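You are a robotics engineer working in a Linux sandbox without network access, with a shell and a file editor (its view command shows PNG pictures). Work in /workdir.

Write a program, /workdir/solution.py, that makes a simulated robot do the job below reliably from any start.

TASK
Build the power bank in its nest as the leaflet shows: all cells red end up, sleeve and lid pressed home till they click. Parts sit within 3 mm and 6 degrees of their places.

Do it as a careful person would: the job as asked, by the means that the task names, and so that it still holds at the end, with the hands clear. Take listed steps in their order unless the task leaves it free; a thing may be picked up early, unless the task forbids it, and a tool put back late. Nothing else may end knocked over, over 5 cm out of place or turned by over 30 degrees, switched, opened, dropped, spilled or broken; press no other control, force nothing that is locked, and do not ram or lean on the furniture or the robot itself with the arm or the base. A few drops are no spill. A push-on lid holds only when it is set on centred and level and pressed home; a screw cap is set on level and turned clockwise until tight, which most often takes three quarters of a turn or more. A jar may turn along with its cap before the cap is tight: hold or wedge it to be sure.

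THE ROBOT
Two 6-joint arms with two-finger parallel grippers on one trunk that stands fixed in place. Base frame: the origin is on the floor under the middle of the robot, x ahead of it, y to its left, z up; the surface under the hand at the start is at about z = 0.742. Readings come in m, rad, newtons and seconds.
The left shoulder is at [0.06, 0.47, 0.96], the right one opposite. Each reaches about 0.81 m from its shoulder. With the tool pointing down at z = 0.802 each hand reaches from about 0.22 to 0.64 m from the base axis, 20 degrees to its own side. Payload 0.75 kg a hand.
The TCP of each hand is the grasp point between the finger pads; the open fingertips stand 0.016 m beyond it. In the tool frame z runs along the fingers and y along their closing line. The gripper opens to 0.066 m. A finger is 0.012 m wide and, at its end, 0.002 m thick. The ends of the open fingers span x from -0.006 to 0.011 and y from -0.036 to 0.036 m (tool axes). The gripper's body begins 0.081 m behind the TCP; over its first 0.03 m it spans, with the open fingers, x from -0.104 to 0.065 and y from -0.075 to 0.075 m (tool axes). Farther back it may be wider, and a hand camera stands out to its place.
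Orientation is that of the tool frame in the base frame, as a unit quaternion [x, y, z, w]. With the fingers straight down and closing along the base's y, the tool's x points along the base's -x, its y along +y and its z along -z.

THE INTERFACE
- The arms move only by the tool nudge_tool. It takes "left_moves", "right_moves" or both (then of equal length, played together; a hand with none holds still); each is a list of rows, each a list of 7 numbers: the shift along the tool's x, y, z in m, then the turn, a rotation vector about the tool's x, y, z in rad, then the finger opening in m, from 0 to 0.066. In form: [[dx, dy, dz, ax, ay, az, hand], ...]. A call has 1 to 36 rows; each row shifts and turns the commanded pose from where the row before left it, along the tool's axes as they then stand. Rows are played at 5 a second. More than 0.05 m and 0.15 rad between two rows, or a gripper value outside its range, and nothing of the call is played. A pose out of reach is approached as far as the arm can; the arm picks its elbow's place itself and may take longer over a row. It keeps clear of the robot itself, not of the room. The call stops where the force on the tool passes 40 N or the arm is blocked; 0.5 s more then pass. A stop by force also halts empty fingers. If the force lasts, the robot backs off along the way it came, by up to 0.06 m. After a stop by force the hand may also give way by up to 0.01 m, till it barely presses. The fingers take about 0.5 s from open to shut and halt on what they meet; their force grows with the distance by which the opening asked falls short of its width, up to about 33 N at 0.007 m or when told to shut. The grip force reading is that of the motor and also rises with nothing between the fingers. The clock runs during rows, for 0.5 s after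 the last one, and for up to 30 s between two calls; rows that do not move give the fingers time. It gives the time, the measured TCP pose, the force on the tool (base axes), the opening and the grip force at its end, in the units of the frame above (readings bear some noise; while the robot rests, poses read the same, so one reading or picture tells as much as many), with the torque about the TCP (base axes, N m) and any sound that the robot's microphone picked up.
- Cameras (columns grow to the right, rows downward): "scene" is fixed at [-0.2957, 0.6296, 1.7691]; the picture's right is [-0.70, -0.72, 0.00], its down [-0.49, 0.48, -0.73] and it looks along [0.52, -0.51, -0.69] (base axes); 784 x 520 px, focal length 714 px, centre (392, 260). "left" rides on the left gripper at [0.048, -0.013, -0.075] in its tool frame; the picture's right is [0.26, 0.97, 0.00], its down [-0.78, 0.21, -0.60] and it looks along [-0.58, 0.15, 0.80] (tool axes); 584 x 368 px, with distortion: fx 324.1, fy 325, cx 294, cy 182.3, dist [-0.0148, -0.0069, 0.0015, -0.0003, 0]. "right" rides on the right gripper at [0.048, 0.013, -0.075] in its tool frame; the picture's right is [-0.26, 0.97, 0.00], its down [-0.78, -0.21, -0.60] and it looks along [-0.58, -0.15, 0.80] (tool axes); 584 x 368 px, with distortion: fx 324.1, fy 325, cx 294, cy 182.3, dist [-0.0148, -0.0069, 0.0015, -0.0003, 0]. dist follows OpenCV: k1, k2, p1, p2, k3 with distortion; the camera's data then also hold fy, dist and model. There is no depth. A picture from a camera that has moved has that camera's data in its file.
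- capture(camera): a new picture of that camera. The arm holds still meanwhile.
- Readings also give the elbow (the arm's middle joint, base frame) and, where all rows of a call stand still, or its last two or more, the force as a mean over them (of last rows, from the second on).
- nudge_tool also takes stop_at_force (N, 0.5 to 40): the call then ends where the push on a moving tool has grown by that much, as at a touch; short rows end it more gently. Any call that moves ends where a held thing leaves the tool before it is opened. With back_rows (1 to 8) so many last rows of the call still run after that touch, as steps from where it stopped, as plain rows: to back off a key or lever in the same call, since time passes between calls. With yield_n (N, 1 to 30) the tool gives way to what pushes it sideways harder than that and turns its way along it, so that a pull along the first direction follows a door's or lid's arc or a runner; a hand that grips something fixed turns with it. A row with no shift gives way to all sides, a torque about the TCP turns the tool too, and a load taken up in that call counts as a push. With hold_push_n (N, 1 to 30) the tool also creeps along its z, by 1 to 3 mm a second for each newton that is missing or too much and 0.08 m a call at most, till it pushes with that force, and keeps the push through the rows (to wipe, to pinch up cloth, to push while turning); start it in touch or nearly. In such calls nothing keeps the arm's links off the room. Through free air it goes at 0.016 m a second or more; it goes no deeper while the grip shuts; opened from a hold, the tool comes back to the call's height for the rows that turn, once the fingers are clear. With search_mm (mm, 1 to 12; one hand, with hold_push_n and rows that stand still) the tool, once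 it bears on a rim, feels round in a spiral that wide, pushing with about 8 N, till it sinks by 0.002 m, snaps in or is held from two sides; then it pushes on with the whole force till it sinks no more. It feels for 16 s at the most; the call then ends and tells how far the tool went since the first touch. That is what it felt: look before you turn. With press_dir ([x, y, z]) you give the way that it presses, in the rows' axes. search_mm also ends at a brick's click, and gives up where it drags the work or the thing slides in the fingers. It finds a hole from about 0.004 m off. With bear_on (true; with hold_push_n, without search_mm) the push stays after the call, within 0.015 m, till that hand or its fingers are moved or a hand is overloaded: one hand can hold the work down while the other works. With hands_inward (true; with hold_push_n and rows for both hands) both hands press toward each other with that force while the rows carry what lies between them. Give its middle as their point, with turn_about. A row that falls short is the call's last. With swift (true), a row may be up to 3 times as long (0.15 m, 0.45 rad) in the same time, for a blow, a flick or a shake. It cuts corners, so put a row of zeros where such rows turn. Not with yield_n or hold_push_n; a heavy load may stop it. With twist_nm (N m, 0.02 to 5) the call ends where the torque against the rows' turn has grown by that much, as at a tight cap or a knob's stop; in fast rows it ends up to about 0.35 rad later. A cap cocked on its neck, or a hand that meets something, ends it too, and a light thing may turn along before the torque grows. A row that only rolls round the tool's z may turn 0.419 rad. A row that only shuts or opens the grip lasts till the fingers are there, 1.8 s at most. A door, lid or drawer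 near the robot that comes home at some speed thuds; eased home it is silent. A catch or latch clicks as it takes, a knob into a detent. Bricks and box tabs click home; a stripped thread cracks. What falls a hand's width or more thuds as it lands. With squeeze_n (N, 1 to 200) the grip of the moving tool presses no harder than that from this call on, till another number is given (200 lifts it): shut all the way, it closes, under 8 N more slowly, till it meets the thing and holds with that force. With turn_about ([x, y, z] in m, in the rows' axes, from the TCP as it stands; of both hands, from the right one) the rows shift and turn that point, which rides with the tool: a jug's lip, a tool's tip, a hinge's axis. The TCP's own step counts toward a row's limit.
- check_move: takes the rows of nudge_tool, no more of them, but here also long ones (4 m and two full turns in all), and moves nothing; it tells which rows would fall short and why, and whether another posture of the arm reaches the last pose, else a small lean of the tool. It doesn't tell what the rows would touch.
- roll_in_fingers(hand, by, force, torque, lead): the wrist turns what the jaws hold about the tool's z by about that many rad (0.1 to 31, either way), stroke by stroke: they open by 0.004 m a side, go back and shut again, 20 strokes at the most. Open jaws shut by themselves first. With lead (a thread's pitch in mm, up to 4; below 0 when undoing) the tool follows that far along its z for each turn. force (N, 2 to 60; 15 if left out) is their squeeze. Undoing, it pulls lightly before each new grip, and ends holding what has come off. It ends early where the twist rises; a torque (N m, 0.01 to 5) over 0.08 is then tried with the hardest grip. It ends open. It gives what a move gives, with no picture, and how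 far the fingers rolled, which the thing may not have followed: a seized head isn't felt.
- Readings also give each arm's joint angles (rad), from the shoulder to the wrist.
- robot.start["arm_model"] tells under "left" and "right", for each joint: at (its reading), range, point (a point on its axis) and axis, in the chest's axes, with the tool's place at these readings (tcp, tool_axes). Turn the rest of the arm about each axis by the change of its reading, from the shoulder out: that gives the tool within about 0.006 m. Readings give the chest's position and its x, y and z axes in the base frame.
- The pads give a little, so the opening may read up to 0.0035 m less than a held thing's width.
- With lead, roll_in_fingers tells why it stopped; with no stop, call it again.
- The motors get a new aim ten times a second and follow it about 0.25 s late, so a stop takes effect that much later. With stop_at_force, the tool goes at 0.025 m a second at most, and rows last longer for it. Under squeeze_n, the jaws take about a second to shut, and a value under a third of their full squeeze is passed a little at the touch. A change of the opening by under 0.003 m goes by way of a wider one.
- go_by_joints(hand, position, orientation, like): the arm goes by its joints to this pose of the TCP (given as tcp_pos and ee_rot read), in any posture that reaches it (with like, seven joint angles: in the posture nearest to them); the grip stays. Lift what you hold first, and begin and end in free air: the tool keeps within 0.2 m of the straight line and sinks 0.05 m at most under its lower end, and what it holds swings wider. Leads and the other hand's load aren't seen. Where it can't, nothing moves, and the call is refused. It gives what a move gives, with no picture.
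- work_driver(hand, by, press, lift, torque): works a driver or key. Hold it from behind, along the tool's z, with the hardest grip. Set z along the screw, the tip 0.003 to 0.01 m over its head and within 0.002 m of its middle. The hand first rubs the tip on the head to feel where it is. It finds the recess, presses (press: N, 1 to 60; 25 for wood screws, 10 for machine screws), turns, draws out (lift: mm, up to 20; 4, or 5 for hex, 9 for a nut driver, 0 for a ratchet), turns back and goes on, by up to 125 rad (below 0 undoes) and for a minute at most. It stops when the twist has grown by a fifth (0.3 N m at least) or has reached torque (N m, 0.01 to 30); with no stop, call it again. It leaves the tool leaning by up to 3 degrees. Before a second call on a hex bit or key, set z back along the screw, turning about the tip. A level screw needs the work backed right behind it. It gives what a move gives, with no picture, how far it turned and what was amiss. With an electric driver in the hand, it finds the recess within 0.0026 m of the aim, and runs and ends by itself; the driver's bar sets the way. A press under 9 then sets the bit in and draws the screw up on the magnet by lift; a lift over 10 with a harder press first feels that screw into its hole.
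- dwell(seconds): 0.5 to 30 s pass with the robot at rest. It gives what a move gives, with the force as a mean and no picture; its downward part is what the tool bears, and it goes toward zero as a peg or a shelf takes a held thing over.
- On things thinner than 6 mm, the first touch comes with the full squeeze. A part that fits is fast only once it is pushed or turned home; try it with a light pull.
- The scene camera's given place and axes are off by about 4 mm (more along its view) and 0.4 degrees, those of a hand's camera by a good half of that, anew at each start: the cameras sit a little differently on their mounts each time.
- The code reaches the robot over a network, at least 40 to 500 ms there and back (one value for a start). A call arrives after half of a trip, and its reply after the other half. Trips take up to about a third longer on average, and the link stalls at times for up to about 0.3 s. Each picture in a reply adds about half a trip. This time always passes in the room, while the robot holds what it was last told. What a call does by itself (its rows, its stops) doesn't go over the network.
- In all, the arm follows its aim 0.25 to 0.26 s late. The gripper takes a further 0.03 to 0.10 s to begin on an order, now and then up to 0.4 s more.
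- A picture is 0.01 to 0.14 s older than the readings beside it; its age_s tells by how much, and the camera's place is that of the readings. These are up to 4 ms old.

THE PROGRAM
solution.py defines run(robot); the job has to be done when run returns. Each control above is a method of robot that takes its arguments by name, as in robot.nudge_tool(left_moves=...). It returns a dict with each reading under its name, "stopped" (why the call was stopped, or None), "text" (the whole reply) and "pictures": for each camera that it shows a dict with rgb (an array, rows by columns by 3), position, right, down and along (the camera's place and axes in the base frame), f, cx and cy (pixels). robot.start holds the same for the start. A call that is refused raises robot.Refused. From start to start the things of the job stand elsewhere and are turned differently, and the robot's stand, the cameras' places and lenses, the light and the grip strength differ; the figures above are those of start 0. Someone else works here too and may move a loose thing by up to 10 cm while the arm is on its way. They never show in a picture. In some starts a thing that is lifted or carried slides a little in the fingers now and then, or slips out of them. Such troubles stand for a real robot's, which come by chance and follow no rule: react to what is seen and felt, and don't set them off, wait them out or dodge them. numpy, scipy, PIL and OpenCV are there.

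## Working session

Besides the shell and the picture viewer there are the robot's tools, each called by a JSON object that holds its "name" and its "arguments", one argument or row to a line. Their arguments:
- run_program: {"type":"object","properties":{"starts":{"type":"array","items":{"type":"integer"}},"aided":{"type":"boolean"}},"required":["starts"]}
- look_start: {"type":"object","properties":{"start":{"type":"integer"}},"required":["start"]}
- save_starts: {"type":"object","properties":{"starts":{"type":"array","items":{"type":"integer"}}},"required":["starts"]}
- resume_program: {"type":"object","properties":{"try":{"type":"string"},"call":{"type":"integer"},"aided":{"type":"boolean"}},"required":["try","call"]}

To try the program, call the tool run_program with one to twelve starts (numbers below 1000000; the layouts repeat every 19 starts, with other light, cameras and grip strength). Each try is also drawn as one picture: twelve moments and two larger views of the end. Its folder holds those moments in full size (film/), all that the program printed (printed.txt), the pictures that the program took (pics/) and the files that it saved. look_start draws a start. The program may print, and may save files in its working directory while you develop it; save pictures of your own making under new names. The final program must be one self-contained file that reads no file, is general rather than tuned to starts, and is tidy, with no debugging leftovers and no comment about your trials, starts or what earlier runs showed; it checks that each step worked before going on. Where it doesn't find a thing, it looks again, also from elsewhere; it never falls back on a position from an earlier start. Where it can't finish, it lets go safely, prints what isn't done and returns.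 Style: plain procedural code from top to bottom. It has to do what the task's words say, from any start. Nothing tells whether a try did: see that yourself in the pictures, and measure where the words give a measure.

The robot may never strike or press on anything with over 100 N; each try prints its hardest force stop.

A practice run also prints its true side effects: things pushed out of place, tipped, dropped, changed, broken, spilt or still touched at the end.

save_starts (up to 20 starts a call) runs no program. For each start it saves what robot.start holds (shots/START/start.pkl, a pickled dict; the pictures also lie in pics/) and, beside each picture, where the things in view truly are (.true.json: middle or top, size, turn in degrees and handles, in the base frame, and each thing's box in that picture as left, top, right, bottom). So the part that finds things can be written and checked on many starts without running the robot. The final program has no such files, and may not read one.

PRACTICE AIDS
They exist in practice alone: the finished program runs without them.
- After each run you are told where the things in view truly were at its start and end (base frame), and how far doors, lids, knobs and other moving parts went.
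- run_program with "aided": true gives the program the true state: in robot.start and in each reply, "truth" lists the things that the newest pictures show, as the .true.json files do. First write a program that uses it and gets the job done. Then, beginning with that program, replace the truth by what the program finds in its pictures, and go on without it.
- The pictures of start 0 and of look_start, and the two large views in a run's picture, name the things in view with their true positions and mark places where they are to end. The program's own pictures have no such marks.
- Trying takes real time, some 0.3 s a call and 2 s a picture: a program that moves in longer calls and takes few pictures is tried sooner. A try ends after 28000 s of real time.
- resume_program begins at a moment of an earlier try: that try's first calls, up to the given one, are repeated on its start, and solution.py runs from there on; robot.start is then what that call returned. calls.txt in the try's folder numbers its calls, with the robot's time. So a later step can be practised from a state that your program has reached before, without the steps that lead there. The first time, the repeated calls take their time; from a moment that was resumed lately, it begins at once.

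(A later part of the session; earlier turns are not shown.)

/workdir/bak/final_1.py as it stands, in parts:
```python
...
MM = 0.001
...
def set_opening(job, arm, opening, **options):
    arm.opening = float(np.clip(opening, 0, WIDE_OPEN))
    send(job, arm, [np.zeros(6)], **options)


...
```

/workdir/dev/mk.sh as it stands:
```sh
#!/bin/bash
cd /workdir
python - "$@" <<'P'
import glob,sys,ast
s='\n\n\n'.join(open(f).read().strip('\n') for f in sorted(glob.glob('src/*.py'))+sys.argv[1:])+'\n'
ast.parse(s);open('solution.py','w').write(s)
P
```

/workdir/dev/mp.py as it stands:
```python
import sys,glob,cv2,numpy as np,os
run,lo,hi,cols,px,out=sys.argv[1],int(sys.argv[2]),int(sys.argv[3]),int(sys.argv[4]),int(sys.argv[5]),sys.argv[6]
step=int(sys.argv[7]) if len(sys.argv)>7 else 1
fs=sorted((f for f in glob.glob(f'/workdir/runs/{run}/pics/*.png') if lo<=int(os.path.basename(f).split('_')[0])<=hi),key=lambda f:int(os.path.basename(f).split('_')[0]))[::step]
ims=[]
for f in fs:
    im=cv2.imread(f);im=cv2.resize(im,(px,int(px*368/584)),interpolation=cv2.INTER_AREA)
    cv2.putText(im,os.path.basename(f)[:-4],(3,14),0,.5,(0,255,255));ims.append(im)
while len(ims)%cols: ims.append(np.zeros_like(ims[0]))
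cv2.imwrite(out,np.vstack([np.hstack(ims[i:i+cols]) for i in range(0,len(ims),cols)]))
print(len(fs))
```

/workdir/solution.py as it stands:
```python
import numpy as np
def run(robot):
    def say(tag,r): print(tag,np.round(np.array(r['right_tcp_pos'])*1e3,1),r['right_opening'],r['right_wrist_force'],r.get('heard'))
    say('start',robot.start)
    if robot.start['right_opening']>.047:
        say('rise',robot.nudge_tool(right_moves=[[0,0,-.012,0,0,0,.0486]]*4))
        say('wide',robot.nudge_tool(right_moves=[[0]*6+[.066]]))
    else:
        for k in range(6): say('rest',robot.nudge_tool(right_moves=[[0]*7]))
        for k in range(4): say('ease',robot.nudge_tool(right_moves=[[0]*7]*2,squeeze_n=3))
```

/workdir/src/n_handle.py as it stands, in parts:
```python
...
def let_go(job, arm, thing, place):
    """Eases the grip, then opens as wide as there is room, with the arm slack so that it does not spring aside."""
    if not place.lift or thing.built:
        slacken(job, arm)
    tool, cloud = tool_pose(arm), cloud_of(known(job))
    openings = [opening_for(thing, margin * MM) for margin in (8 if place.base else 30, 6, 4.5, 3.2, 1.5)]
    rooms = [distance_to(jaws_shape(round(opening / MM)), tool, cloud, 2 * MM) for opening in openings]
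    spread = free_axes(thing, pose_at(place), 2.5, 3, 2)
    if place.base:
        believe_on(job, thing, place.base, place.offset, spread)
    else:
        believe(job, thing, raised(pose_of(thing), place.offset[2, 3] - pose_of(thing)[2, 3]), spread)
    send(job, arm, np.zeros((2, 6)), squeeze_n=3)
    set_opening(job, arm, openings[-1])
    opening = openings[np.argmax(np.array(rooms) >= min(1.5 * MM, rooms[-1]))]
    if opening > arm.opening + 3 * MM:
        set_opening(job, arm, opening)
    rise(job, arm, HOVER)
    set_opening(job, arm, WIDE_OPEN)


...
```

{"name": "resume_program", "arguments": {
  "try": "081_start162",
  "call": 176
}}

```text
start 162: the program ran to its end; ended at 271 s after 10 calls; force stops 0; side effects: wb lower is still touched; picture: runs/087_start162/film.png
truly, at the start (base frame, m): bottom cap middle [0.408, 0.102, 0.749], turned -59.0 degrees; green contact board middle [0.511, -0.262, 0.756], turned -88.0 degrees; cell cage middle [0.403, -0.097, 0.782], turned -100.0 degrees; cell middle [0.451, 0.326, 0.774], turned 41.0 degrees; cell middle [0.517, 0.207, 0.779], turned -46.0 degrees; cell middle [0.403, 0.209, 0.774], turned 28.0 degrees; cell middle [0.523, 0.128, 0.779], turned 34.0 degrees; cell middle [0.431, 0.005, 0.774], turned -50.0 degrees; cell middle [0.374, -0.172, 0.774], turned 123.0 degrees; blue contact board middle [0.514, -0.362, 0.759], turned -88.0 degrees; red control board middle [0.517, -0.462, 0.76], turned -88.0 degrees; power button middle [0.427, -0.173, 0.748], turned 152.0 degrees; sleeve middle [0.391, -0.382, 0.781], turned 44.0 degrees; port lid middle [0.452, -0.59, 0.748], turned 131.0 degrees; cell stand middle [0.522, 0.148, 0.753], turned -86.0 degrees; board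 rest middle [0.514, -0.362, 0.748], turned -88.0 degrees
truly, at the end (base frame, m): bottom cap middle [0.5, -0.1, 0.755], turned 90.0 degrees; green contact board middle [0.499, -0.101, 0.766], turned -90.0 degrees; cell cage middle [0.403, -0.097, 0.782], turned -100.0 degrees; cell middle [0.451, 0.326, 0.774], turned 41.0 degrees; cell middle [0.517, 0.207, 0.779], turned -46.0 degrees; cell middle [0.403, 0.209, 0.774], turned 28.0 degrees; cell middle [0.523, 0.128, 0.779], turned 34.0 degrees; cell middle [0.431, 0.005, 0.774], turned -50.0 degrees; cell middle [0.374, -0.172, 0.774], turned 123.0 degrees; blue contact board middle [0.514, -0.362, 0.759], turned -88.0 degrees; red control board middle [0.517, -0.462, 0.76], turned -88.0 degrees; power button middle [0.427, -0.173, 0.748], turned 152.0 degrees; sleeve middle [0.391, -0.382, 0.781], turned 44.0 degrees; port lid middle [0.452, -0.59, 0.748], turned 131.0 degrees; leaflet middle [0.681, -0.091, 0.873], turned -90.0 degrees; cell stand middle [0.522, 0.148, 0.753], turned -86.0 degrees
start [ 500.4 -107.3  781. ] 0.0444 [9.6, 6.6, 0.0] None
rest [ 500.3 -107.4  780.6] 0.0444 [8.2, 6.0, 0.0] None
rest [ 500.2 -107.4  780.5] 0.0444 [9.4, 5.8, -0.7] None
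rest [ 500.3 -107.2  780.4] 0.0444 [7.9, 4.8, -0.4] None
rest [ 500.2 -107.2  780.3] 0.0444 [7.1, 4.0, -0.4] None
rest [ 500.1 -107.3  780.3] 0.0444 [7.1, 4.1, -1.5] None
rest [ 500.  -107.3  780.2] 0.0444 [7.4, 4.4, -0.9] None
ease [ 500.1 -106.9  780.2] 0.0452 [6.9, 4.2, -0.3] None
ease [ 500.  -106.8  780.1] 0.0452 [6.8, 5.1, 0.2] None
ease [ 499.9 -106.8  780. ] 0.0452 [6.2, 3.8, -0.9] None
ease [ 499.8 -106.8  780. ] 0.0452 [5.6, 4.1, -0.1] None
```

```bash
cd /workdir; cp bak/final_1.py solution.py; cat src/o_main.py
```

```text
# ----------------------------------------------------------------------------
# The job.
# ----------------------------------------------------------------------------

ORDER = ("cap", "green", "cage", *["cell"] * 6, "blue", "red", "button", "sleeve", "lid")
LATCHING = ("sleeve", "lid")
MOST_LEGS = 24
TIP_OVERS = ((0.55, 2), (0.72, 2), (0.72, 15), (0.82, 28), (0.85, 42))  # share of the steepest lean, and drop in mm


def begin(robot):
    """The records of both arms and of all things. Each camera's mount is trued up on its own fingers."""
    names = [name for kind in KINDS for name in ([f"cell {k + 1}" for k in range(6)] if kind == "cell" else [kind])]
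    job = Record(robot=robot, reply=robot.start, arms={}, things=[], clicks=0, pops=0, setbacks=0,
                 faced=[], hints=[], followed=[], dice=np.random.default_rng(0),
                 spread=block_diag(ARM_SPREAD, ARM_SPREAD, np.zeros((6 * len(names) + 6,) * 2)),
                 mat=np.zeros(GROUND.shape[:2], bool), unseen=np.ones(GROUND.shape[:2]))
    for k, name in enumerate(names + ["leaflet"]):
        sort = name.split()[0]
        job.things.append(Record(name=name, kind=sort, pose=None, holder=None, built=False, fallen=False,
                                 slot=48 + 6 * k, **vars(KINDS.get(sort) or kind(leaflet_shape(), "pale"))))
    job.named = {thing.name: thing for thing in job.things}
    for k, hand in enumerate(HANDS):
        joints = joints_read(robot.start, hand)
        mount = inv(tool_at(hand, joints)) @ view_of(robot.start["pictures"][hand]).stated
        job.arms[hand] = Record(hand=hand, slot=24 * k, joints=joints, zeros=np.zeros(6), mount=mount,
                                stated_mount=mount, base=np.eye(4), wobble=np.zeros(6), aim=joints,
                                aim_known=False, opening=WIDE_OPEN, gap=robot.start[hand + "_opening"],
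                                fence=WORK_AREA[1, 0], sticks=False, drag=0)
    for arm in job.arms.values():
        view = take_view(job, arm)
        track(job, view, Record(form=view.jaws, pose=np.eye(4), holder=arm, slot=None, fair=0.6, good=0.6), [])
        arm.tint = finger_tint(view)
    return job


def seats_for(job, sort):
    base, _, entry, lifts = SEATS[sort]
    return [site(job.named[base], offset, entry * MM, lift * MM, lift / 8)
            for offset in free_seats(job, sort) for lift in lifts]


def seat_under(job, thing):
    """The free seat that a part is in or right over, if there is one."""
    return min((place for place in seats_for(job, thing.kind) if size(miss_of_place(thing, place)[:2]) < 12 * MM),
               key=lambda place: size(miss_of_place(thing, place)[:2]), default=None)


def room_on_mat(job, thing, points):
    """How far points are from the edge of the bare mat, and from all things but this one."""
    def indices(points):
        return np.moveaxis(points[..., :2] - GROUND[0, 0, :2], -1, 0) / PITCH

    free = np.uint8(job.mat)
    taken = np.round(indices(cloud_of(other for other in known(job) if other is not thing))).astype(int)
    free[tuple(np.clip(taken.T, 0, np.array(free.shape) - 1).T)] = 0
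    room = cv2.distanceTransform(np.pad(free, 1), cv2.DIST_L2, 5)[1:-1, 1:-1] * PITCH
    return map_coordinates(room, indices(points), order=1)


def spots_for(job, thing, R=np.eye(3), count=12, drop=0.0, cost=0.0):
    """Places on the bare mat, away from the nest, where a thing that is turned by R can be set down or dropped."""
    stance = resting(thing.form, R)
    half = np.abs(apply(stance, thing.form["corners"]))[:, :2].max(axis=0)
    if drop:
        half = np.maximum(half, thing.form["high"][:2]) + 4 * MM + 0.2 * drop
    footprint = np.array(list(itertools.product(*np.linspace(-half, half, 5).T, [0])))
    points, yaws = GROUND[job.mat], np.arange(0, 360 / (thing.folds if R[2, 2] == 1 else 1), 30) * DEG
    spots = np.c_[np.repeat(points[:, :2], len(yaws), axis=0), np.tile(yaws, len(points))]
    room = room_on_mat(job, thing, laid_out(spots, footprint)).min(axis=1).reshape(-1, len(yaws))
    away = np.linalg.norm(points - job.named["nest"].pose[:3, 3], axis=1, keepdims=True) - size(half)
    costs = 3 * np.maximum(1 - room / (45 * MM), 0) + 3 * np.maximum(1 - away / 0.14, 0)
    scores = (room > 14 * MM) * (away > 70 * MM) * (away < 0.39) / (1 + costs + 5 * np.abs(points[:, 1:2]))
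    return [site(None, level(points[k], yaws[i]) @ stance, drop, drop, cost + costs[k, i])
            for k in best_apart(points * (1, 1, 0), scores.mean(axis=1), 45 * MM, count)
            for i in np.flatnonzero(scores[k])]


def tip_overs(job, thing):
    """Places where a part that has fallen over is let go leaning, so that it falls upright."""
    axis, half = ((1, 0, 0), thing.width / 2) if on_its_side(thing) else ((0, 1, 0), thing.form["high"][0])
    steepest = np.array(axis) * np.arctan2(half, thing.height / 2)
    return [place for rank, (share, drop) in enumerate(TIP_OVERS) for side in (SIDES if thing.folds == 1 else (1,))
            for place in spots_for(job, thing, turn(side * share * steepest), 4, drop * MM, 2 + 2 * rank)]


def on_nest(job, thing):
    local = apply(inv(job.named["nest"].pose) @ pose_of(thing), thing.cloud)
    return (np.abs(local[:, :2]) < (52 * MM, 45 * MM)).all(axis=1).any()


def way_for(job, thing, to_seat, obstacles=None):
    """The next leg toward a thing's seat, or else toward a spot where it stands upright and out of the way."""
    upright, lying = spots_for(job, thing), []
    if is_lying(thing) and thing.kind == "cell":
        lying = spots_for(job, thing, LYING[:3, :3])
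    elif is_lying(thing):
        to_seat, upright = False, upright + tip_overs(job, thing)
        angles = (90, -90) if thing.height > 5 * MM else (180,)
        lying = [place for angle in angles for place in spots_for(job, thing, about_y(angle * DEG), 6)]
    goals, spots = (seats_for(job, thing.kind), upright + lying) if to_seat else (upright, lying)
    if not goals or width_of(thing) > WIDE_OPEN - 6 * MM:
        return None
    best = None
    for rank, lean in enumerate([np.eye(4), *leans_for(thing)]):
        if not best or best.cost > RELAY_COST * (1 + rank + is_lying(thing)):
            leg = plan(job, thing, goals, spots, obstacles or known(job), lean)
            if leg:
                leg.cost += RELAY_COST * (min(rank, 0.5) if is_lying(thing) else rank)
            best = cheapest([best, leg])
    return best and Record(**vars(best), thing=thing, to_seat=to_seat)


def way_back(thing):
    """The leg that puts a held thing back where it came from."""
    return Record(arm=thing.holder, thing=thing, spin=np.eye(4), place=site(None, thing.origin, 2 * MM, 2 * MM))


def way_down(job, thing):
    return way_for(job, thing, False) or way_back(thing)


def hindrance(job, leg):
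    """The loose thing that is most in the way of the hand on this leg."""
    def room(other):
        jaws, cloud = jaws_shape(round(opening_for(leg.thing) / MM)), cloud_of([other])
        return min(distance_to(form, T, cloud) for form in (HAND, jaws) for T in (leg.thing.pose @ leg.grip, leg.tool))

    return min((other for other in loose_things(job) if other is not leg.thing), key=room, default=None)


def cheapest(legs):
    return min(filter(None, legs), key=lambda leg: leg.cost, default=None)


def next_leg(job, sort):
    """What to move next so that a thing of this sort gets built in."""
    for thing in known(job):
        if thing.holder:
            to_seat = thing.kind == sort and job.setbacks % 2 == 0
            return to_seat and way_for(job, thing, True) or way_down(job, thing)
    loose = loose_things(job)
    astray = [thing for thing in loose if is_lying(thing) or on_nest(job, thing)]
    leg = cheapest(way_for(job, thing, thing.kind == sort) for thing in astray)
    if leg:
        return leg
    wanted = [thing for thing in loose if thing.kind == sort]
    leg = cheapest(way_for(job, thing, True) for thing in wanted)
    if not leg or leg.cost > 2 * RELAY_COST:
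        fixed = [thing for thing in known(job) if thing.built or not thing.width]
        free = cheapest(way_for(job, thing, True, fixed) for thing in wanted)
        if free and (not leg or leg.cost > free.cost + RELAY_COST):
            return way_for(job, hindrance(job, free), False) or leg
    return leg


def sits_in(thing, T, place):
    """Whether a thing at T is down in its seat."""
    local = inv(pose_at(place)) @ T
    height, tilt = {"cell": (5, 6), "button": (2, 7), "sleeve": (8, 3), "lid": (3.2, 3)}.get(thing.kind, (2, 2.5))
    middle = apply(local, thing.form["middle"]) - thing.form["middle"]
    return size(middle[:2]) < 2.5 * MM and middle[2] < height * MM and tilt_of(local) < tilt * DEG


def face_top(job, thing):
    return face(job, middle_of(thing) + thing.form["middle"][2] * UP, 0.17 + thing.form["radius"], thing)


def inspect(job, arm, thing, place):
    """Makes sure that a thing sits in its seat: it has to fit the picture there about as well as
    anywhere near. If in doubt, it is looked at from a second and a third side."""
    snug = free_axes(thing, pose_at(place), (0.6, 0.6, 0.3), 0.3, 0.8)
    for _ in range(3):
        view = look(job, arm, [*landmarks(job, place), thing])
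        blinds, free_fit = blinds_for(job, view, thing), view.fits[thing.name]
        if thing.kind == "cell" and confirmed(view, thing) and red_end_seen(view, thing.pose, blinds) == False:
            turn_ends(job, thing)
            raise Trouble("the cell is the wrong way up")
        fits = filter(None, (free_fit, locate(view, thing.form, pose_at(place), 2 * snug, blinds)))
        if thing.built or confirmed(view, thing) and any(
                fit.support > free_fit.support - 0.04 and sits_in(thing, fit.pose, place) for fit in fits):
            believe_on(job, thing, place.base, place.offset, snug)
            track(job, view, thing, blinds)
            thing.built, thing.seat = True, place
            return
        doubt(job, thing, free_axes(thing, thing.pose, 1.5, 2, 2))
        arm = face_top(job, thing) or arm
    raise Trouble(f"the {thing.kind} does not sit in its place")


def hangs_by_its_rim(thing):
    """Whether a tall part has slid so far down in the fingers that they are about to lose it."""
    return thing.kind in ("cage", "sleeve") and not thing.lay and apply(inv(thing.pose), TIP)[2] > thing.height - 6 * MM


def carry(job, leg):
    thing, arm = leg.thing, leg.arm
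    if not thing.holder:
        pick_up(job, arm, thing, leg.grip)
        leg = way_back(thing) if hangs_by_its_rim(thing) else way_for(job, thing, leg.to_seat) or leg
    clicks = job.clicks
    try:
        put_down(job, arm, thing, leg.place, leg.spin)
        if leg.place.base and thing.kind == "sleeve":
            press_home(job, arm, clicks, PUSHES[-1])
            if job.clicks == clicks and miss_of_place(thing, leg.place)[2] < -3 * MM:
                raise Trouble("the sleeve does not go down")
    except Trouble:
        if not (job.clicks > clicks and seat_under(job, thing) and grips(arm, thing)):
            raise
    let_go(job, arm, thing, leg.place)
    thing.built, thing.seat = job.clicks > clicks, leg.place
    if leg.place.base:
        inspect(job, arm, thing, leg.place)
    elif leg.place.lift:
        lose(job, thing)
    elif not confirmed(take_stock(job, arm), thing):
        raise Trouble(f"the {thing.kind} does not stand where it was put")


def settle(job, sort):
    """Sees to a part that has come to lie in its seat, or has caught on its rim; tells whether there is one."""
    for thing in loose_things(job):
        place = thing.kind == sort and not is_lying(thing) and seat_under(job, thing)
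        if place and sits_in(thing, thing.pose, place):
            arm = face_top(job, thing)
        elif place and sort == "green":
            way = miss_of_place(thing, place) + 15 * MM * thing.pose[:3, 2]
            arm = slide(job, thing, [unit(way * (1, 1, 0)) * (size(miss_of_place(thing, place)[:2]) + 3 * MM)])
            doubt(job, place.base, spread_of((1, 1, 0.1), (0.1, 0.1, 1)))
            believe_on(job, thing, place.base, place.offset, spread_of(2.5, (3, 3, 2)))
        else:
            continue
        if arm:
            inspect(job, arm, thing, place)
            return True
    return False


def square_up(job, board, button):
    """Setting the button down may twist the red board on its pins, so far that the lid would catch
    on it. The jaws, closed on the board where it lies, turn it back."""
    for _ in range(3):
        doubt(job, board, spread_of((0.5, 0.5, 0), (0, 0, 2.5)))
        arm = face_top(job, board)
        if not (arm and confirmed(look(job, arm, [job.named["nest"], board]), board)):
            continue
        if abs(yaw_of(inv(pose_at(board.seat)) @ board.pose)) < 1.5 * DEG:
            return
        believe_on(job, board, board.seat.base, board.seat.offset, spread_of(0.3, 0.3))
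        leg = plan(job, board, [board.seat], [], known(job), np.eye(4))
        if leg:
            reach_round(job, leg.arm, board, leg.grip)
            for opening in (board.width - 4 * MM, opening_for(board)):
                set_opening(job, leg.arm, opening, squeeze_n=SQUEEZE)
            rise(job, leg.arm, HOVER)
            set_opening(job, leg.arm, WIDE_OPEN)
            doubt(job, board, spread_of((1, 1, 0), (0, 0, 1.5)))
            believe_on(job, button, board, button.seat.offset, free_axes(button, button.pose, 1, 2, 2))
            button.built = False
            inspect(job, leg.arm, button, button.seat)


def clutter_on_mat(job):
    """Points where the mat is covered by something that is not known."""
    outlines, _ = cv2.findContours(np.uint8(job.mat), cv2.RETR_EXTERNAL, cv2.CHAIN_APPROX_SIMPLE)
    whole = cv2.convexHull(max(outlines, key=cv2.contourArea))
    covered = cv2.fillConvexPoly(np.zeros(job.mat.shape, "u1"), whole, 1) & ~job.mat
    points = GROUND[cv2.erode(covered, np.ones((3, 3))) > 0]
    return points[KDTree(cloud_of(known(job))[:, :2]).query(points[:, :2])[0] > PITCH]


def way_out(job, thing):
    """Shifts, along two lines at most, that take a thing past what is round it to where the
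    hand, which widens like a funnel, has more room and an easy reach."""
    body, middle = apply(thing.pose, thing.form["corners"]), middle_of(thing)
    clouds = [cloud_of([other]) for other in known(job) if other is not thing] + [clutter_on_mat(job)]
    clouds = [cloud[np.linalg.norm(cloud - middle, axis=1) < 0.25] for cloud in clouds]
    sides, around = ConvexHull(body[:, :2]).equations, some_of(np.vstack(clouds), 2000)
    outside = [cloud[cloud[:, 2] < body[:, 2].max() + 3 * MM, :2] @ sides[:, :2].T + sides[:, 2] for cloud in clouds]

    @lru_cache(None)
    def rooms(x, y):
        return np.array([(part - sides[:, :2] @ (x, y)).max(axis=1).min(initial=0) for part in outside if len(part)])

    def gain(way):
        end = middle + sum(way)
        funnel = np.linalg.norm(around[:, :2] - end[:2], axis=1) - 0.7 * np.minimum(around[:, 2] - TABLE, 0.09)
        return funnel.min(initial=thing.width / 2 + 25 * MM) - 0.5 * max(abs(end[0] - 0.4) - 0.1, 0) - 2 * MM * len(way)

    steps = [25 * MM * about_z(heading * DEG)[:, 0] for heading in range(0, 360, 15)]
    ways = [[first] * m + [second] * n for first in steps for second in steps for m in range(5) for n in (1, 2)]
    for way in sorted(ways, key=lambda way: job.dice.normal(-gain(way), 0.3 * MM * job.setbacks)):
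        if all((rooms(x, y) > rooms(0, 0) - 3 * MM).all() for x, y, _ in np.cumsum(np.repeat(way, 3, 0) / 3, 0)):
            return way
    raise Trouble(f"the {thing.kind} is hemmed in")


def is_threaded(job, thing):
    """Whether something that is built in reaches well into a thing, and would be dragged along with it."""
    local, margin = apply(inv(thing.pose), cloud_of(built_things(job))), np.array([4, 4, 0]) * MM
    return ((local > thing.form["low"] + margin) & (local < thing.form["high"] - margin)).all(axis=1).any()


def work_loose(job, sort):
    """Where no way is found for a part, it is in turn looked at anew, and drawn to a better place."""
    for thing in [thing for thing in loose_things(job) if thing.kind == sort][:1]:
        if job.setbacks % 2 and is_sure(thing) and not is_threaded(job, thing):
            slide(job, thing, way_out(job, thing))
            thing.fallen = True
            lose(job, thing)
        else:
            unsettle(job, thing)


def get_ready(job):
    """Notices a thing that has left the fingers, and takes the hands out from among the things."""
    for arm in job.arms.values():
        thing = load_of(job, arm)
        if thing and not grips(arm, thing):
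            thing.fallen, place = True, seat_under(job, thing)
            if place:
                spread = free_axes(thing, pose_at(place), 2, 3, 2)
                believe_on(job, thing, place.base, raised(place.offset, 3 * MM), spread)
                unsettle(job, thing)
            else:
                lose(job, thing)
        get_clear(job, arm)


def make_fast(job):
    """Presses on lid and sleeve, as far as they are on, till each is held by its catch; tells whether they are.
    Pressing the lid may pop the sleeve's catch open, so the sleeve comes last."""
    presses = [(press, job.named[sort]) for press, sort in ((press_lid, "lid"), (press_sleeve, "sleeve"))
               if job.named[sort].built]
    for most, (press, thing) in itertools.product((11, 14, 17), presses):
        if job.clicks - job.pops < len(presses):
            try:
                get_ready(job)
                press(job, thing, most)
            except Trouble as trouble:
                print(f"Setback: {trouble}.")
    return job.clicks - job.pops >= len(presses)


def built_things(job):
    return sorted((thing for thing in job.things if thing.built), key=lambda thing: ORDER.index(thing.kind))


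def knocked_off(job):
    """Whether two pictures show that the part that was built in last has left its seat; it is then given up as lost."""
    parts = [thing for thing in job.things if thing.width]
    if not built_things(job) or job.clicks or any(thing.pose is None or thing.holder for thing in parts):
        return False
    top = built_things(job)[-1]
    for _ in range(2):
        arm = face_top(job, top)
        fit = arm and look(job, arm, [job.named["nest"], top]).fits[top.name]
        if not fit or fit.counts or fit.shown < 0.6:
            return False
    top.built, top.fallen = False, True
    lose(job, top)
    return True


def build_in(job, sort):
    """Gets one more thing of this sort into its seat, unless the one before has to be done again.
    Tells whether the work can go on."""
    done, clicks, stuck, jammed, job.setbacks = len(built_things(job)), job.clicks, 0, False, 0
    for _ in range(MOST_LEGS):
        leg = None
        try:
            get_ready(job)
            at_hand = any(thing.kind == sort and not thing.built for thing in known(job))
            search(job, 8 if at_hand and job.named["nest"].pose is not None else 30)
            if job.named["nest"].pose is None:
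                return False
            if job.setbacks and knocked_off(job):
                return True
            if job.setbacks % 4 == 3 or jammed and job.clicks == clicks or not settle(job, sort):
                leg = next_leg(job, sort)
                stuck = 0 if leg else stuck + 1
                if not leg:
                    work_loose(job, sort)
                    raise Trouble(f"no way is found to take the {sort} to its place")
                carry(job, leg)
            if sort == "button" and job.named[sort].built:
                square_up(job, job.named["red"], job.named[sort])
        except Trouble as trouble:
            print(f"Setback: {trouble}.")
            job.setbacks += 1
            for thing in loose_things(job):
                if thing is leg.thing if leg else thing.kind == sort and seat_under(job, thing):
                    unsettle(job, thing)
        if len(built_things(job)) > done:
            if make_fast(job) or job.clicks > clicks:
                return True
            job.named[sort].built, jammed = False, True
            unsettle(job, job.named[sort])
        if stuck > 5:
            break
    return False


def stands_in_nest(job):
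    """Whether the bank, judged by its lid, has stayed in its place under the pressing."""
    lid = job.named["lid"]
    for _ in range(3):
        with contextlib.suppress(Trouble):
            arm = face(job, middle_of(lid), 0.25, lid)
            if arm and confirmed(look(job, arm, [job.named["nest"], lid]), lid):
                local = inv(job.named["nest"].pose) @ lid.pose
                if size(local[:2, 3]) < 3 * MM and size(local[:3, 0] - (1, 0, 0)) + tilt_of(local) < 6 * DEG:
                    return True
    return False


def finish(job):
    """Sets down whatever is still held, and takes both hands away."""
    for arm in job.arms.values():
        for _ in range(3):
            with contextlib.suppress(Trouble):
                get_ready(job)
                if load_of(job, arm):
                    carry(job, way_down(job, load_of(job, arm)))
                park(job, arm)


def build(job):
    """Builds the parts in, one after the other; tells what is not done."""
    for _ in range(2 * len(ORDER)):
        if len(built_things(job)) == len(ORDER) or not build_in(job, ORDER[len(built_things(job))]):
            break
    left = list(ORDER[len(built_things(job)):])
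    if not left and job.clicks - job.pops < len(LATCHING):
        left.append("a catch has not clicked")
    if not left and not stands_in_nest(job):
        left.append("the bank does not stand true in its nest")
    return left


def run(robot):
    job = begin(robot)
    survey(job)
    search(job)
    left = build(job)
    finish(job)
    print(f"Not done: {', '.join(left)}." if left else "The power bank is built; sleeve and lid have clicked.")
```

```bash
cd /workdir; cp -r src bak/src_m; python - <<'E'
p='src/n_handle.py';s=open(p).read()
a='''    """Eases the grip, then opens as wide as there is room, with the arm slack so that it does not spring aside."""
'''
b='''    """Eases the grip, then opens as wide as there is room, with the arm slack so that it does not spring aside.
    Above a rim it opens no more than it must, since a fingertip that has sagged inside would push the rim away."""
'''
assert s.count(a)==1;s=s.replace(a,b)
a='''    if opening > arm.opening + 3 * MM:
        set_opening(job, arm, opening)'''
b='''    if opening > arm.opening + 3 * MM and place.lift <= place.entry:
        set_opening(job, arm, opening)'''
assert s.count(a)==1;s=s.replace(a,b)
open(p,'w').write(s)
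E
dev/mk.sh; diff bak/final_1.py solution.py; awk 'length>120' solution.py | wc -l; python -c "import ast;ast.parse(open('solution.py').read())"; cp solution.py bak/final_2.py; md5sum solution.py
```

```text
2093c2093,2094
<     """Eases the grip, then opens as wide as there is room, with the arm slack so that it does not spring aside."""
---
>     """Eases the grip, then opens as wide as there is room, with the arm slack so that it does not spring aside.
>     Above a rim it opens no more than it must, since a fingertip that has sagged inside would push the rim away."""
2107c2108
<     if opening > arm.opening + 3 * MM:
---
>     if opening > arm.opening + 3 * MM and place.lift <= place.entry:
0
89af1b22664453d22b2e119fd937f6b5  solution.py
```

{"name": "run_program", "arguments": {
  "starts": [181,182,183,168,169,170]
}}

```text
start 181: the program ran to its end; ended at 1106 s after 852 calls; force stops 0; side effects: none; picture: runs/088_start181/film.png
truly, at the start (base frame, m): bottom cap middle [0.408, 0.102, 0.749], turned -59.0 degrees; green contact board middle [0.511, -0.262, 0.756], turned -88.0 degrees; cell cage middle [0.403, -0.097, 0.782], turned -100.0 degrees; cell middle [0.451, 0.326, 0.774], turned 41.0 degrees; cell middle [0.517, 0.208, 0.779], turned -46.0 degrees; cell middle [0.403, 0.209, 0.774], turned 28.0 degrees; cell middle [0.523, 0.128, 0.779], turned 34.0 degrees; cell middle [0.431, 0.005, 0.774], turned -50.0 degrees; cell middle [0.374, -0.172, 0.774], turned 123.0 degrees; blue contact board middle [0.514, -0.362, 0.759], turned -88.0 degrees; red control board middle [0.517, -0.462, 0.76], turned -88.0 degrees; power button middle [0.427, -0.173, 0.748], turned 152.0 degrees; sleeve middle [0.391, -0.382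, 0.781], turned 44.0 degrees; port lid middle [0.452, -0.59, 0.748], turned 131.0 degrees; cell stand middle [0.522, 0.148, 0.753], turned -86.0 degrees; board rest middle [0.514, -0.362, 0.748], turned -88.0 degrees
truly, at the end (base frame, m): bottom cap middle [0.501, -0.099, 0.755], turned 90.0 degrees; cell cage middle [0.501, -0.1, 0.797], turned -90.0 degrees; cell middle [0.49, -0.078, 0.791], turned 105.0 degrees; cell middle [0.49, -0.1, 0.791], turned -168.0 degrees; cell middle [0.511, -0.078, 0.791], turned -56.0 degrees; sleeve middle [0.501, -0.099, 0.795], turned -90.0 degrees; port lid middle [0.501, -0.099, 0.837], turned -90.0 degrees; board rest middle [0.514, -0.362, 0.748], turned -88.0 degrees; divider middle [0.286, 0.755, 0.787], turned 0.0 degrees; divider middle [0.318, 0.755, 0.787], turned 0.0 degrees; divider middle [0.35, 0.755, 0.787], turned 0.0 degrees; divider middle [0.382, 0.755, 0.787], turned 0.0 degrees; divider middle [0.411, 0.755, 0.787], turned 0.0 degrees; divider middle [0.446, 0.755, 0.787], turned 0.0 degrees; charger middle [0.343, -0.775, 0.753], turned -90.0 degrees; cable box middle [0.44, -0.775, 0.749], turned -92.0 degrees
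The power bank is built; sleeve and lid have clicked.

start 182: the program ran to its end; ended at 1035 s after 800 calls; force stops 0; side effects: none; picture: runs/088_start182/film.png
truly, at the start (base frame, m): bottom cap middle [0.351, -0.169, 0.749], turned 156.0 degrees; green contact board middle [0.466, -0.208, 0.756], turned -90.0 degrees; cell cage middle [0.596, 0.358, 0.78], turned 39.0 degrees; cell middle [0.384, 0.383, 0.774], turned 2.0 degrees; cell middle [0.38, 0.254, 0.774], turned 91.0 degrees; cell middle [0.572, 0.246, 0.772], turned -178.0 degrees; cell middle [0.338, 0.146, 0.774], turned 29.0 degrees; cell middle [0.396, 0.127, 0.774], turned 176.0 degrees; cell middle [0.332, 0.042, 0.774], turned -18.0 degrees; blue contact board middle [0.465, -0.308, 0.759], turned -90.0 degrees; red control board middle [0.465, -0.408, 0.76], turned -90.0 degrees; power button middle [0.437, -0.09, 0.748], turned 2.0 degrees; sleeve middle [0.325, -0.448, 0.781], turned 17.0 degrees; port lid middle [0.318, -0.334, 0.749], turned -85.0 degrees; board rest middle [0.465, -0.308, 0.748], turned -90.0 degrees; leaflet middle [0.625, -0.022, 0.873], turned -88.0 degrees
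truly, at the end (base frame, m): bottom cap middle [0.45, 0.0, 0.755], turned 90.0 degrees; red control board middle [0.45, 0.001, 0.836], turned -89.0 degrees; power button middle [0.439, 0.001, 0.84], turned -56.0 degrees; sleeve middle [0.45, 0.0, 0.795], turned -90.0 degrees; port lid middle [0.45, 0.0, 0.837], turned -90.0 degrees; charger middle [0.293, -0.675, 0.753], turned -90.0 degrees; board rest middle [0.465, -0.308, 0.748], turned -90.0 degrees; boxed phone middle [0.17, -0.675, 0.75], turned -88.0 degrees; cable box middle [0.39, -0.675, 0.749], turned -92.0 degrees; cell stand middle [0.465, 0.245, 0.753], turned -90.0 degrees
Setback: the green does not sit in its place.
Setback: the lid is not where it was.
The power bank is built; sleeve and lid have clicked.

start 183: the program ran to its end; ended at 1041 s after 715 calls; force stops 0; side effects: none; picture: runs/088_start183/film.png
truly, at the start (base frame, m): bottom cap middle [0.347, 0.163, 0.749], turned -80.0 degrees; green contact board middle [0.426, -0.199, 0.756], turned -86.0 degrees; cell cage middle [0.375, 0.253, 0.782], turned -1.0 degrees; cell middle [0.575, 0.343, 0.772], turned -66.0 degrees; cell middle [0.362, 0.335, 0.774], turned -109.0 degrees; cell middle [0.416, 0.165, 0.774], turned -59.0 degrees; cell middle [0.48, 0.2, 0.779], turned 31.0 degrees; cell middle [0.481, 0.16, 0.779], turned 71.0 degrees; cell middle [0.309, -0.186, 0.774], turned -64.0 degrees; blue contact board middle [0.434, -0.299, 0.759], turned -86.0 degrees; red control board middle [0.441, -0.398, 0.76], turned -86.0 degrees; power button middle [0.313, -0.275, 0.748], turned 61.0 degrees; sleeve middle [0.363, -0.079, 0.781], turned -73.0 degrees; port lid middle [0.322, 0.041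, 0.749], turned 82.0 degrees; cell stand middle [0.48, 0.22, 0.753], turned -89.0 degrees; board rest middle [0.434, -0.299, 0.748], turned -86.0 degrees
truly, at the end (base frame, m): bottom cap middle [0.45, 0.0, 0.755], turned -90.0 degrees; red control board middle [0.448, 0.001, 0.836], turned -90.0 degrees; power button middle [0.437, 0.001, 0.84], turned -100.0 degrees; sleeve middle [0.45, 0.0, 0.795], turned -90.0 degrees; port lid middle [0.45, 0.0, 0.839], turned -90.0 degrees; board rest middle [0.434, -0.299, 0.748], turned -86.0 degrees; charger middle [0.293, -0.675, 0.753], turned -90.0 degrees; boxed phone middle [0.17, -0.675, 0.75], turned -88.0 degrees; cable box middle [0.39, -0.675, 0.749], turned -92.0 degrees; cell stand middle [0.479, 0.22, 0.753], turned -89.0 degrees
Setback: the green does not sit in its place.
The power bank is built; sleeve and lid have clicked.

start 168: the program ran to its end; ended at 1052 s after 859 calls; force stops 1, the hardest at 40 N; side effects: none; picture: runs/088_start168/film.png
truly, at the start (base frame, m): bottom cap middle [0.313, 0.334, 0.749], turned -179.0 degrees; green contact board middle [0.423, -0.166, 0.756], turned -90.0 degrees; cell cage middle [0.318, 0.142, 0.782], turned 156.0 degrees; cell middle [0.657, 0.276, 0.772], turned -95.0 degrees; cell middle [0.395, 0.291, 0.774], turned -51.0 degrees; cell middle [0.476, 0.249, 0.779], turned -13.0 degrees; cell middle [0.297, 0.229, 0.774], turned -150.0 degrees; cell middle [0.41, 0.139, 0.774], turned -74.0 degrees; cell middle [0.293, -0.122, 0.774], turned 68.0 degrees; blue contact board middle [0.423, -0.266, 0.759], turned -90.0 degrees; red control board middle [0.423, -0.366, 0.76], turned -90.0 degrees; power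 button middle [0.289, 0.058, 0.748], turned 102.0 degrees; sleeve middle [0.318, -0.326, 0.781], turned -169.0 degrees; port lid middle [0.337, -0.012, 0.749], turned 88.0 degrees; board rest middle [0.423, -0.266, 0.748], turned -90.0 degrees; leaflet middle [0.62, -0.004, 0.873], turned -90.0 degrees
truly, at the end (base frame, m): bottom cap middle [0.45, 0.0, 0.755], turned -90.0 degrees; red control board middle [0.449, 0.001, 0.836], turned -90.0 degrees; power button middle [0.437, 0.0, 0.84], turned -151.0 degrees; sleeve middle [0.45, 0.0, 0.795], turned 90.0 degrees; port lid middle [0.45, 0.0, 0.837], turned -90.0 degrees; charger middle [0.293, -0.675, 0.753], turned -90.0 degrees; board rest middle [0.423, -0.266, 0.748], turned -90.0 degrees; boxed phone middle [0.17, -0.675, 0.75], turned -88.0 degrees; cable box middle [0.39, -0.675, 0.749], turned -92.0 degrees; cell stand middle [0.474, 0.23, 0.753], turned -93.0 degrees
Setback: the cap is not where it was.
Setback: the left arm did not get there (stopped in row 1 (left hand): the force on the tool passed its limit at 40 N (the readings are from after the stop); the commanded pose is now the measured one).
The power bank is built; sleeve and lid have clicked.

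start 169: the program ran to its end; ended at 1067 s after 854 calls; force stops 0; side effects: none; picture: runs/088_start169/film.png
truly, at the start (base frame, m): bottom cap middle [0.406, -0.012, 0.749], turned 7.0 degrees; green contact board middle [0.511, -0.27, 0.756], turned -91.0 degrees; cell cage middle [0.378, 0.202, 0.782], turned -176.0 degrees; cell middle [0.556, 0.299, 0.774], turned 158.0 degrees; cell middle [0.639, 0.243, 0.772], turned 75.0 degrees; cell middle [0.645, 0.166, 0.772], turned -147.0 degrees; cell middle [0.422, 0.055, 0.774], turned -107.0 degrees; cell middle [0.501, 0.101, 0.779], turned 70.0 degrees; cell middle [0.414, -0.128, 0.751], turned -91.0 degrees; blue contact board middle [0.509, -0.37, 0.759], turned -91.0 degrees; red control board middle [0.507, -0.47, 0.76], turned -91.0 degrees; power button middle [0.339, -0.163, 0.748], turned -132.0 degrees; sleeve middle [0.399, -0.547, 0.781], turned -122.0 degrees; port lid middle [0.384, -0.229, 0.749], turned 96.0 degrees; cell stand middle [0.501, 0.161, 0.753], turned -90.0 degrees; board rest middle [0.509, -0.37, 0.748], turned -91.0 degrees
truly, at the end (base frame, m): bottom cap middle [0.5, -0.1, 0.755], turned 90.0 degrees; green contact board middle [0.5, -0.1, 0.757], turned 90.0 degrees; cell cage middle [0.5, -0.1, 0.797], turned -90.0 degrees; cell middle [0.511, -0.1, 0.791], turned 170.0 degrees; cell middle [0.511, -0.122, 0.791], turned 84.0 degrees; cell middle [0.489, -0.1, 0.791], turned -101.0 degrees; cell middle [0.511, -0.078, 0.791], turned -123.0 degrees; cell middle [0.489, -0.078, 0.791], turned 11.0 degrees; cell middle [0.49, -0.122, 0.791], turned -105.0 degrees; blue contact board middle [0.5, -0.1, 0.827], turned -90.0 degrees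; red control board middle [0.5, -0.1, 0.836], turned -89.0 degrees; power button middle [0.488, -0.1, 0.84], turned -38.0 degrees; sleeve middle [0.5, -0.1, 0.795], turned 91.0 degrees; port lid middle [0.5, -0.1, 0.839], turned -89.0 degrees; board rest middle [0.508, -0.37, 0.748], turned -91.0 degrees; divider middle [0.286, 0.755, 0.787], turned 0.0 degrees
Setback: the right arm did not get there (stopped in row 8 (right hand): the held thing left the tool; the commanded pose is now the measured one).
Setback: no way is found to take the green to its place.
Setback: the right arm did not get there (stopped in row 5 (right hand): the held thing left the tool; the commanded pose is now the measured one).
Setback: the fingers cannot get at the green.
The power bank is built; sleeve and lid have clicked.

start 170: the program ran to its end; ended at 969 s after 809 calls; force stops 0; side effects: none; picture: runs/088_start170/film.png
truly, at the start (base frame, m): bottom cap middle [0.415, -0.129, 0.749], turned 170.0 degrees; green contact board middle [0.565, -0.17, 0.756], turned -90.0 degrees; cell cage middle [0.461, 0.342, 0.782], turned -3.0 degrees; cell middle [0.681, 0.365, 0.772], turned -4.0 degrees; cell middle [0.638, 0.288, 0.772], turned -69.0 degrees; cell middle [0.434, 0.165, 0.774], turned -125.0 degrees; cell middle [0.501, 0.182, 0.774], turned -52.0 degrees; cell middle [0.559, 0.209, 0.779], turned 71.0 degrees; cell middle [0.406, 0.106, 0.774], turned 179.0 degrees; blue contact board middle [0.565, -0.27, 0.759], turned -90.0 degrees; red control board middle [0.565, -0.37, 0.76], turned -90.0 degrees; power button middle [0.468, 0.069, 0.748], turned -109.0 degrees; sleeve middle [0.46, -0.379, 0.781], turned -62.0 degrees;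 port lid middle [0.434, -0.246, 0.749], turned 17.0 degrees; board rest middle [0.565, -0.27, 0.748], turned -90.0 degrees; leaflet middle [0.724, 0.0, 0.873], turned -90.0 degrees
truly, at the end (base frame, m): bottom cap middle [0.55, 0.0, 0.755], turned -91.0 degrees; cell cage middle [0.55, 0.0, 0.797], turned -91.0 degrees; blue contact board middle [0.549, 0.001, 0.827], turned -91.0 degrees; red control board middle [0.55, 0.001, 0.836], turned -91.0 degrees; power button middle [0.539, 0.001, 0.84], turned -45.0 degrees; sleeve middle [0.55, 0.0, 0.795], turned 89.0 degrees; port lid middle [0.55, 0.0, 0.837], turned -91.0 degrees; boxed phone middle [0.27, -0.675, 0.75], turned -88.0 degrees; charger middle [0.393, -0.675, 0.753], turned -90.0 degrees; cable box middle [0.49, -0.675, 0.749], turned -92.0 degrees; cell stand middle [0.556, 0.269, 0.753], turned -89.0 degrees; board rest middle [0.565, -0.27, 0.748], turned -90.0 degrees
Setback: the cage does not sit in its place.
The power bank is built; sleeve and lid have clicked.
```

```bash
cd /workdir; grep -v "nudge_tool$\|capture$\|go_by_joints$" runs/088_start168/calls.txt runs/088_start169/calls.txt | head; ls runs/088_start168/pics | grep -v json | sort -n | tr '\n' ' '; echo; python dev/mp.py 088_start169 110 330 6 270 v/m2.png 1
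```

```text
000_left.png 000_right.png 000_scene.png 001_left.png 002_right.png 009_left.png 013_left.png 017_left.png 020_left.png 024_left.png 027_left.png 032_right.png 036_right.png 040_right.png 043_right.png 046_right.png 050_right.png 054_right.png 059_left.png 063_left.png 067_left.png 070_left.png 075_right.png 079_right.png 084_left.png 087_left.png 092_right.png 095_right.png 099_right.png 102_right.png 106_right.png 109_right.png 113_right.png 118_left.png 121_left.png 124_left.png 128_left.png 131_left.png 134_left.png 158_left.png 162_left.png 165_left.png 179_left.png 182_left.png 186_left.png 193_left.png 207_left.png 212_right.png 215_right.png 224_right.png 227_right.png 230_right.png 235_right.png 239_right.png 245_right.png 249_right.png 254_right.png 258_right.png 263_right.png 267_right.png 276_right.png 281_left.png 284_left.png 302_left.png 305_left.png 308_left.png 313_left.png 333_left.png 337_left.png 340_left.png 350_left.png 354_left.png 357_left.png 361_left.png 378_left.png 383_right.png 386_right.png 398_right.png 402_right.png 405_right.png 409_right.png 425_right.png 430_left.png 433_left.png 443_left.png 446_left.png 450_left.png 453_left.png 470_left.png 474_left.png 477_left.png 485_left.png 488_left.png 491_left.png 495_left.png 518_left.png 521_left.png 524_left.png 537_left.png 540_left.png 543_left.png 549_left.png 566_left.png 569_left.png 572_left.png 583_left.png 586_left.png 590_left.png 593_left.png 608_left.png 612_right.png 615_right.png 625_right.png 628_right.png 631_right.png 634_right.png 648_right.png 651_right.png 654_right.png 664_right.png 667_right.png 670_right.png 674_right.png 695_right.png 700_left.png 703_left.png 711_left.png 714_left.png 717_left.png 720_left.png 732_left.png 737_right.png 740_right.png 743_right.png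 752_right.png 756_left.png 761_right.png 764_right.png 775_right.png 779_left.png 783_right.png 786_right.png 798_right.png 801_right.png 804_right.png 814_right.png 817_right.png 820_right.png 826_right.png 852_right.png 855_right.png 858_right.png 866_right.png 869_right.png 872_right.png 876_right.png 886_right.png 891_left.png 911_right.png 
35
```

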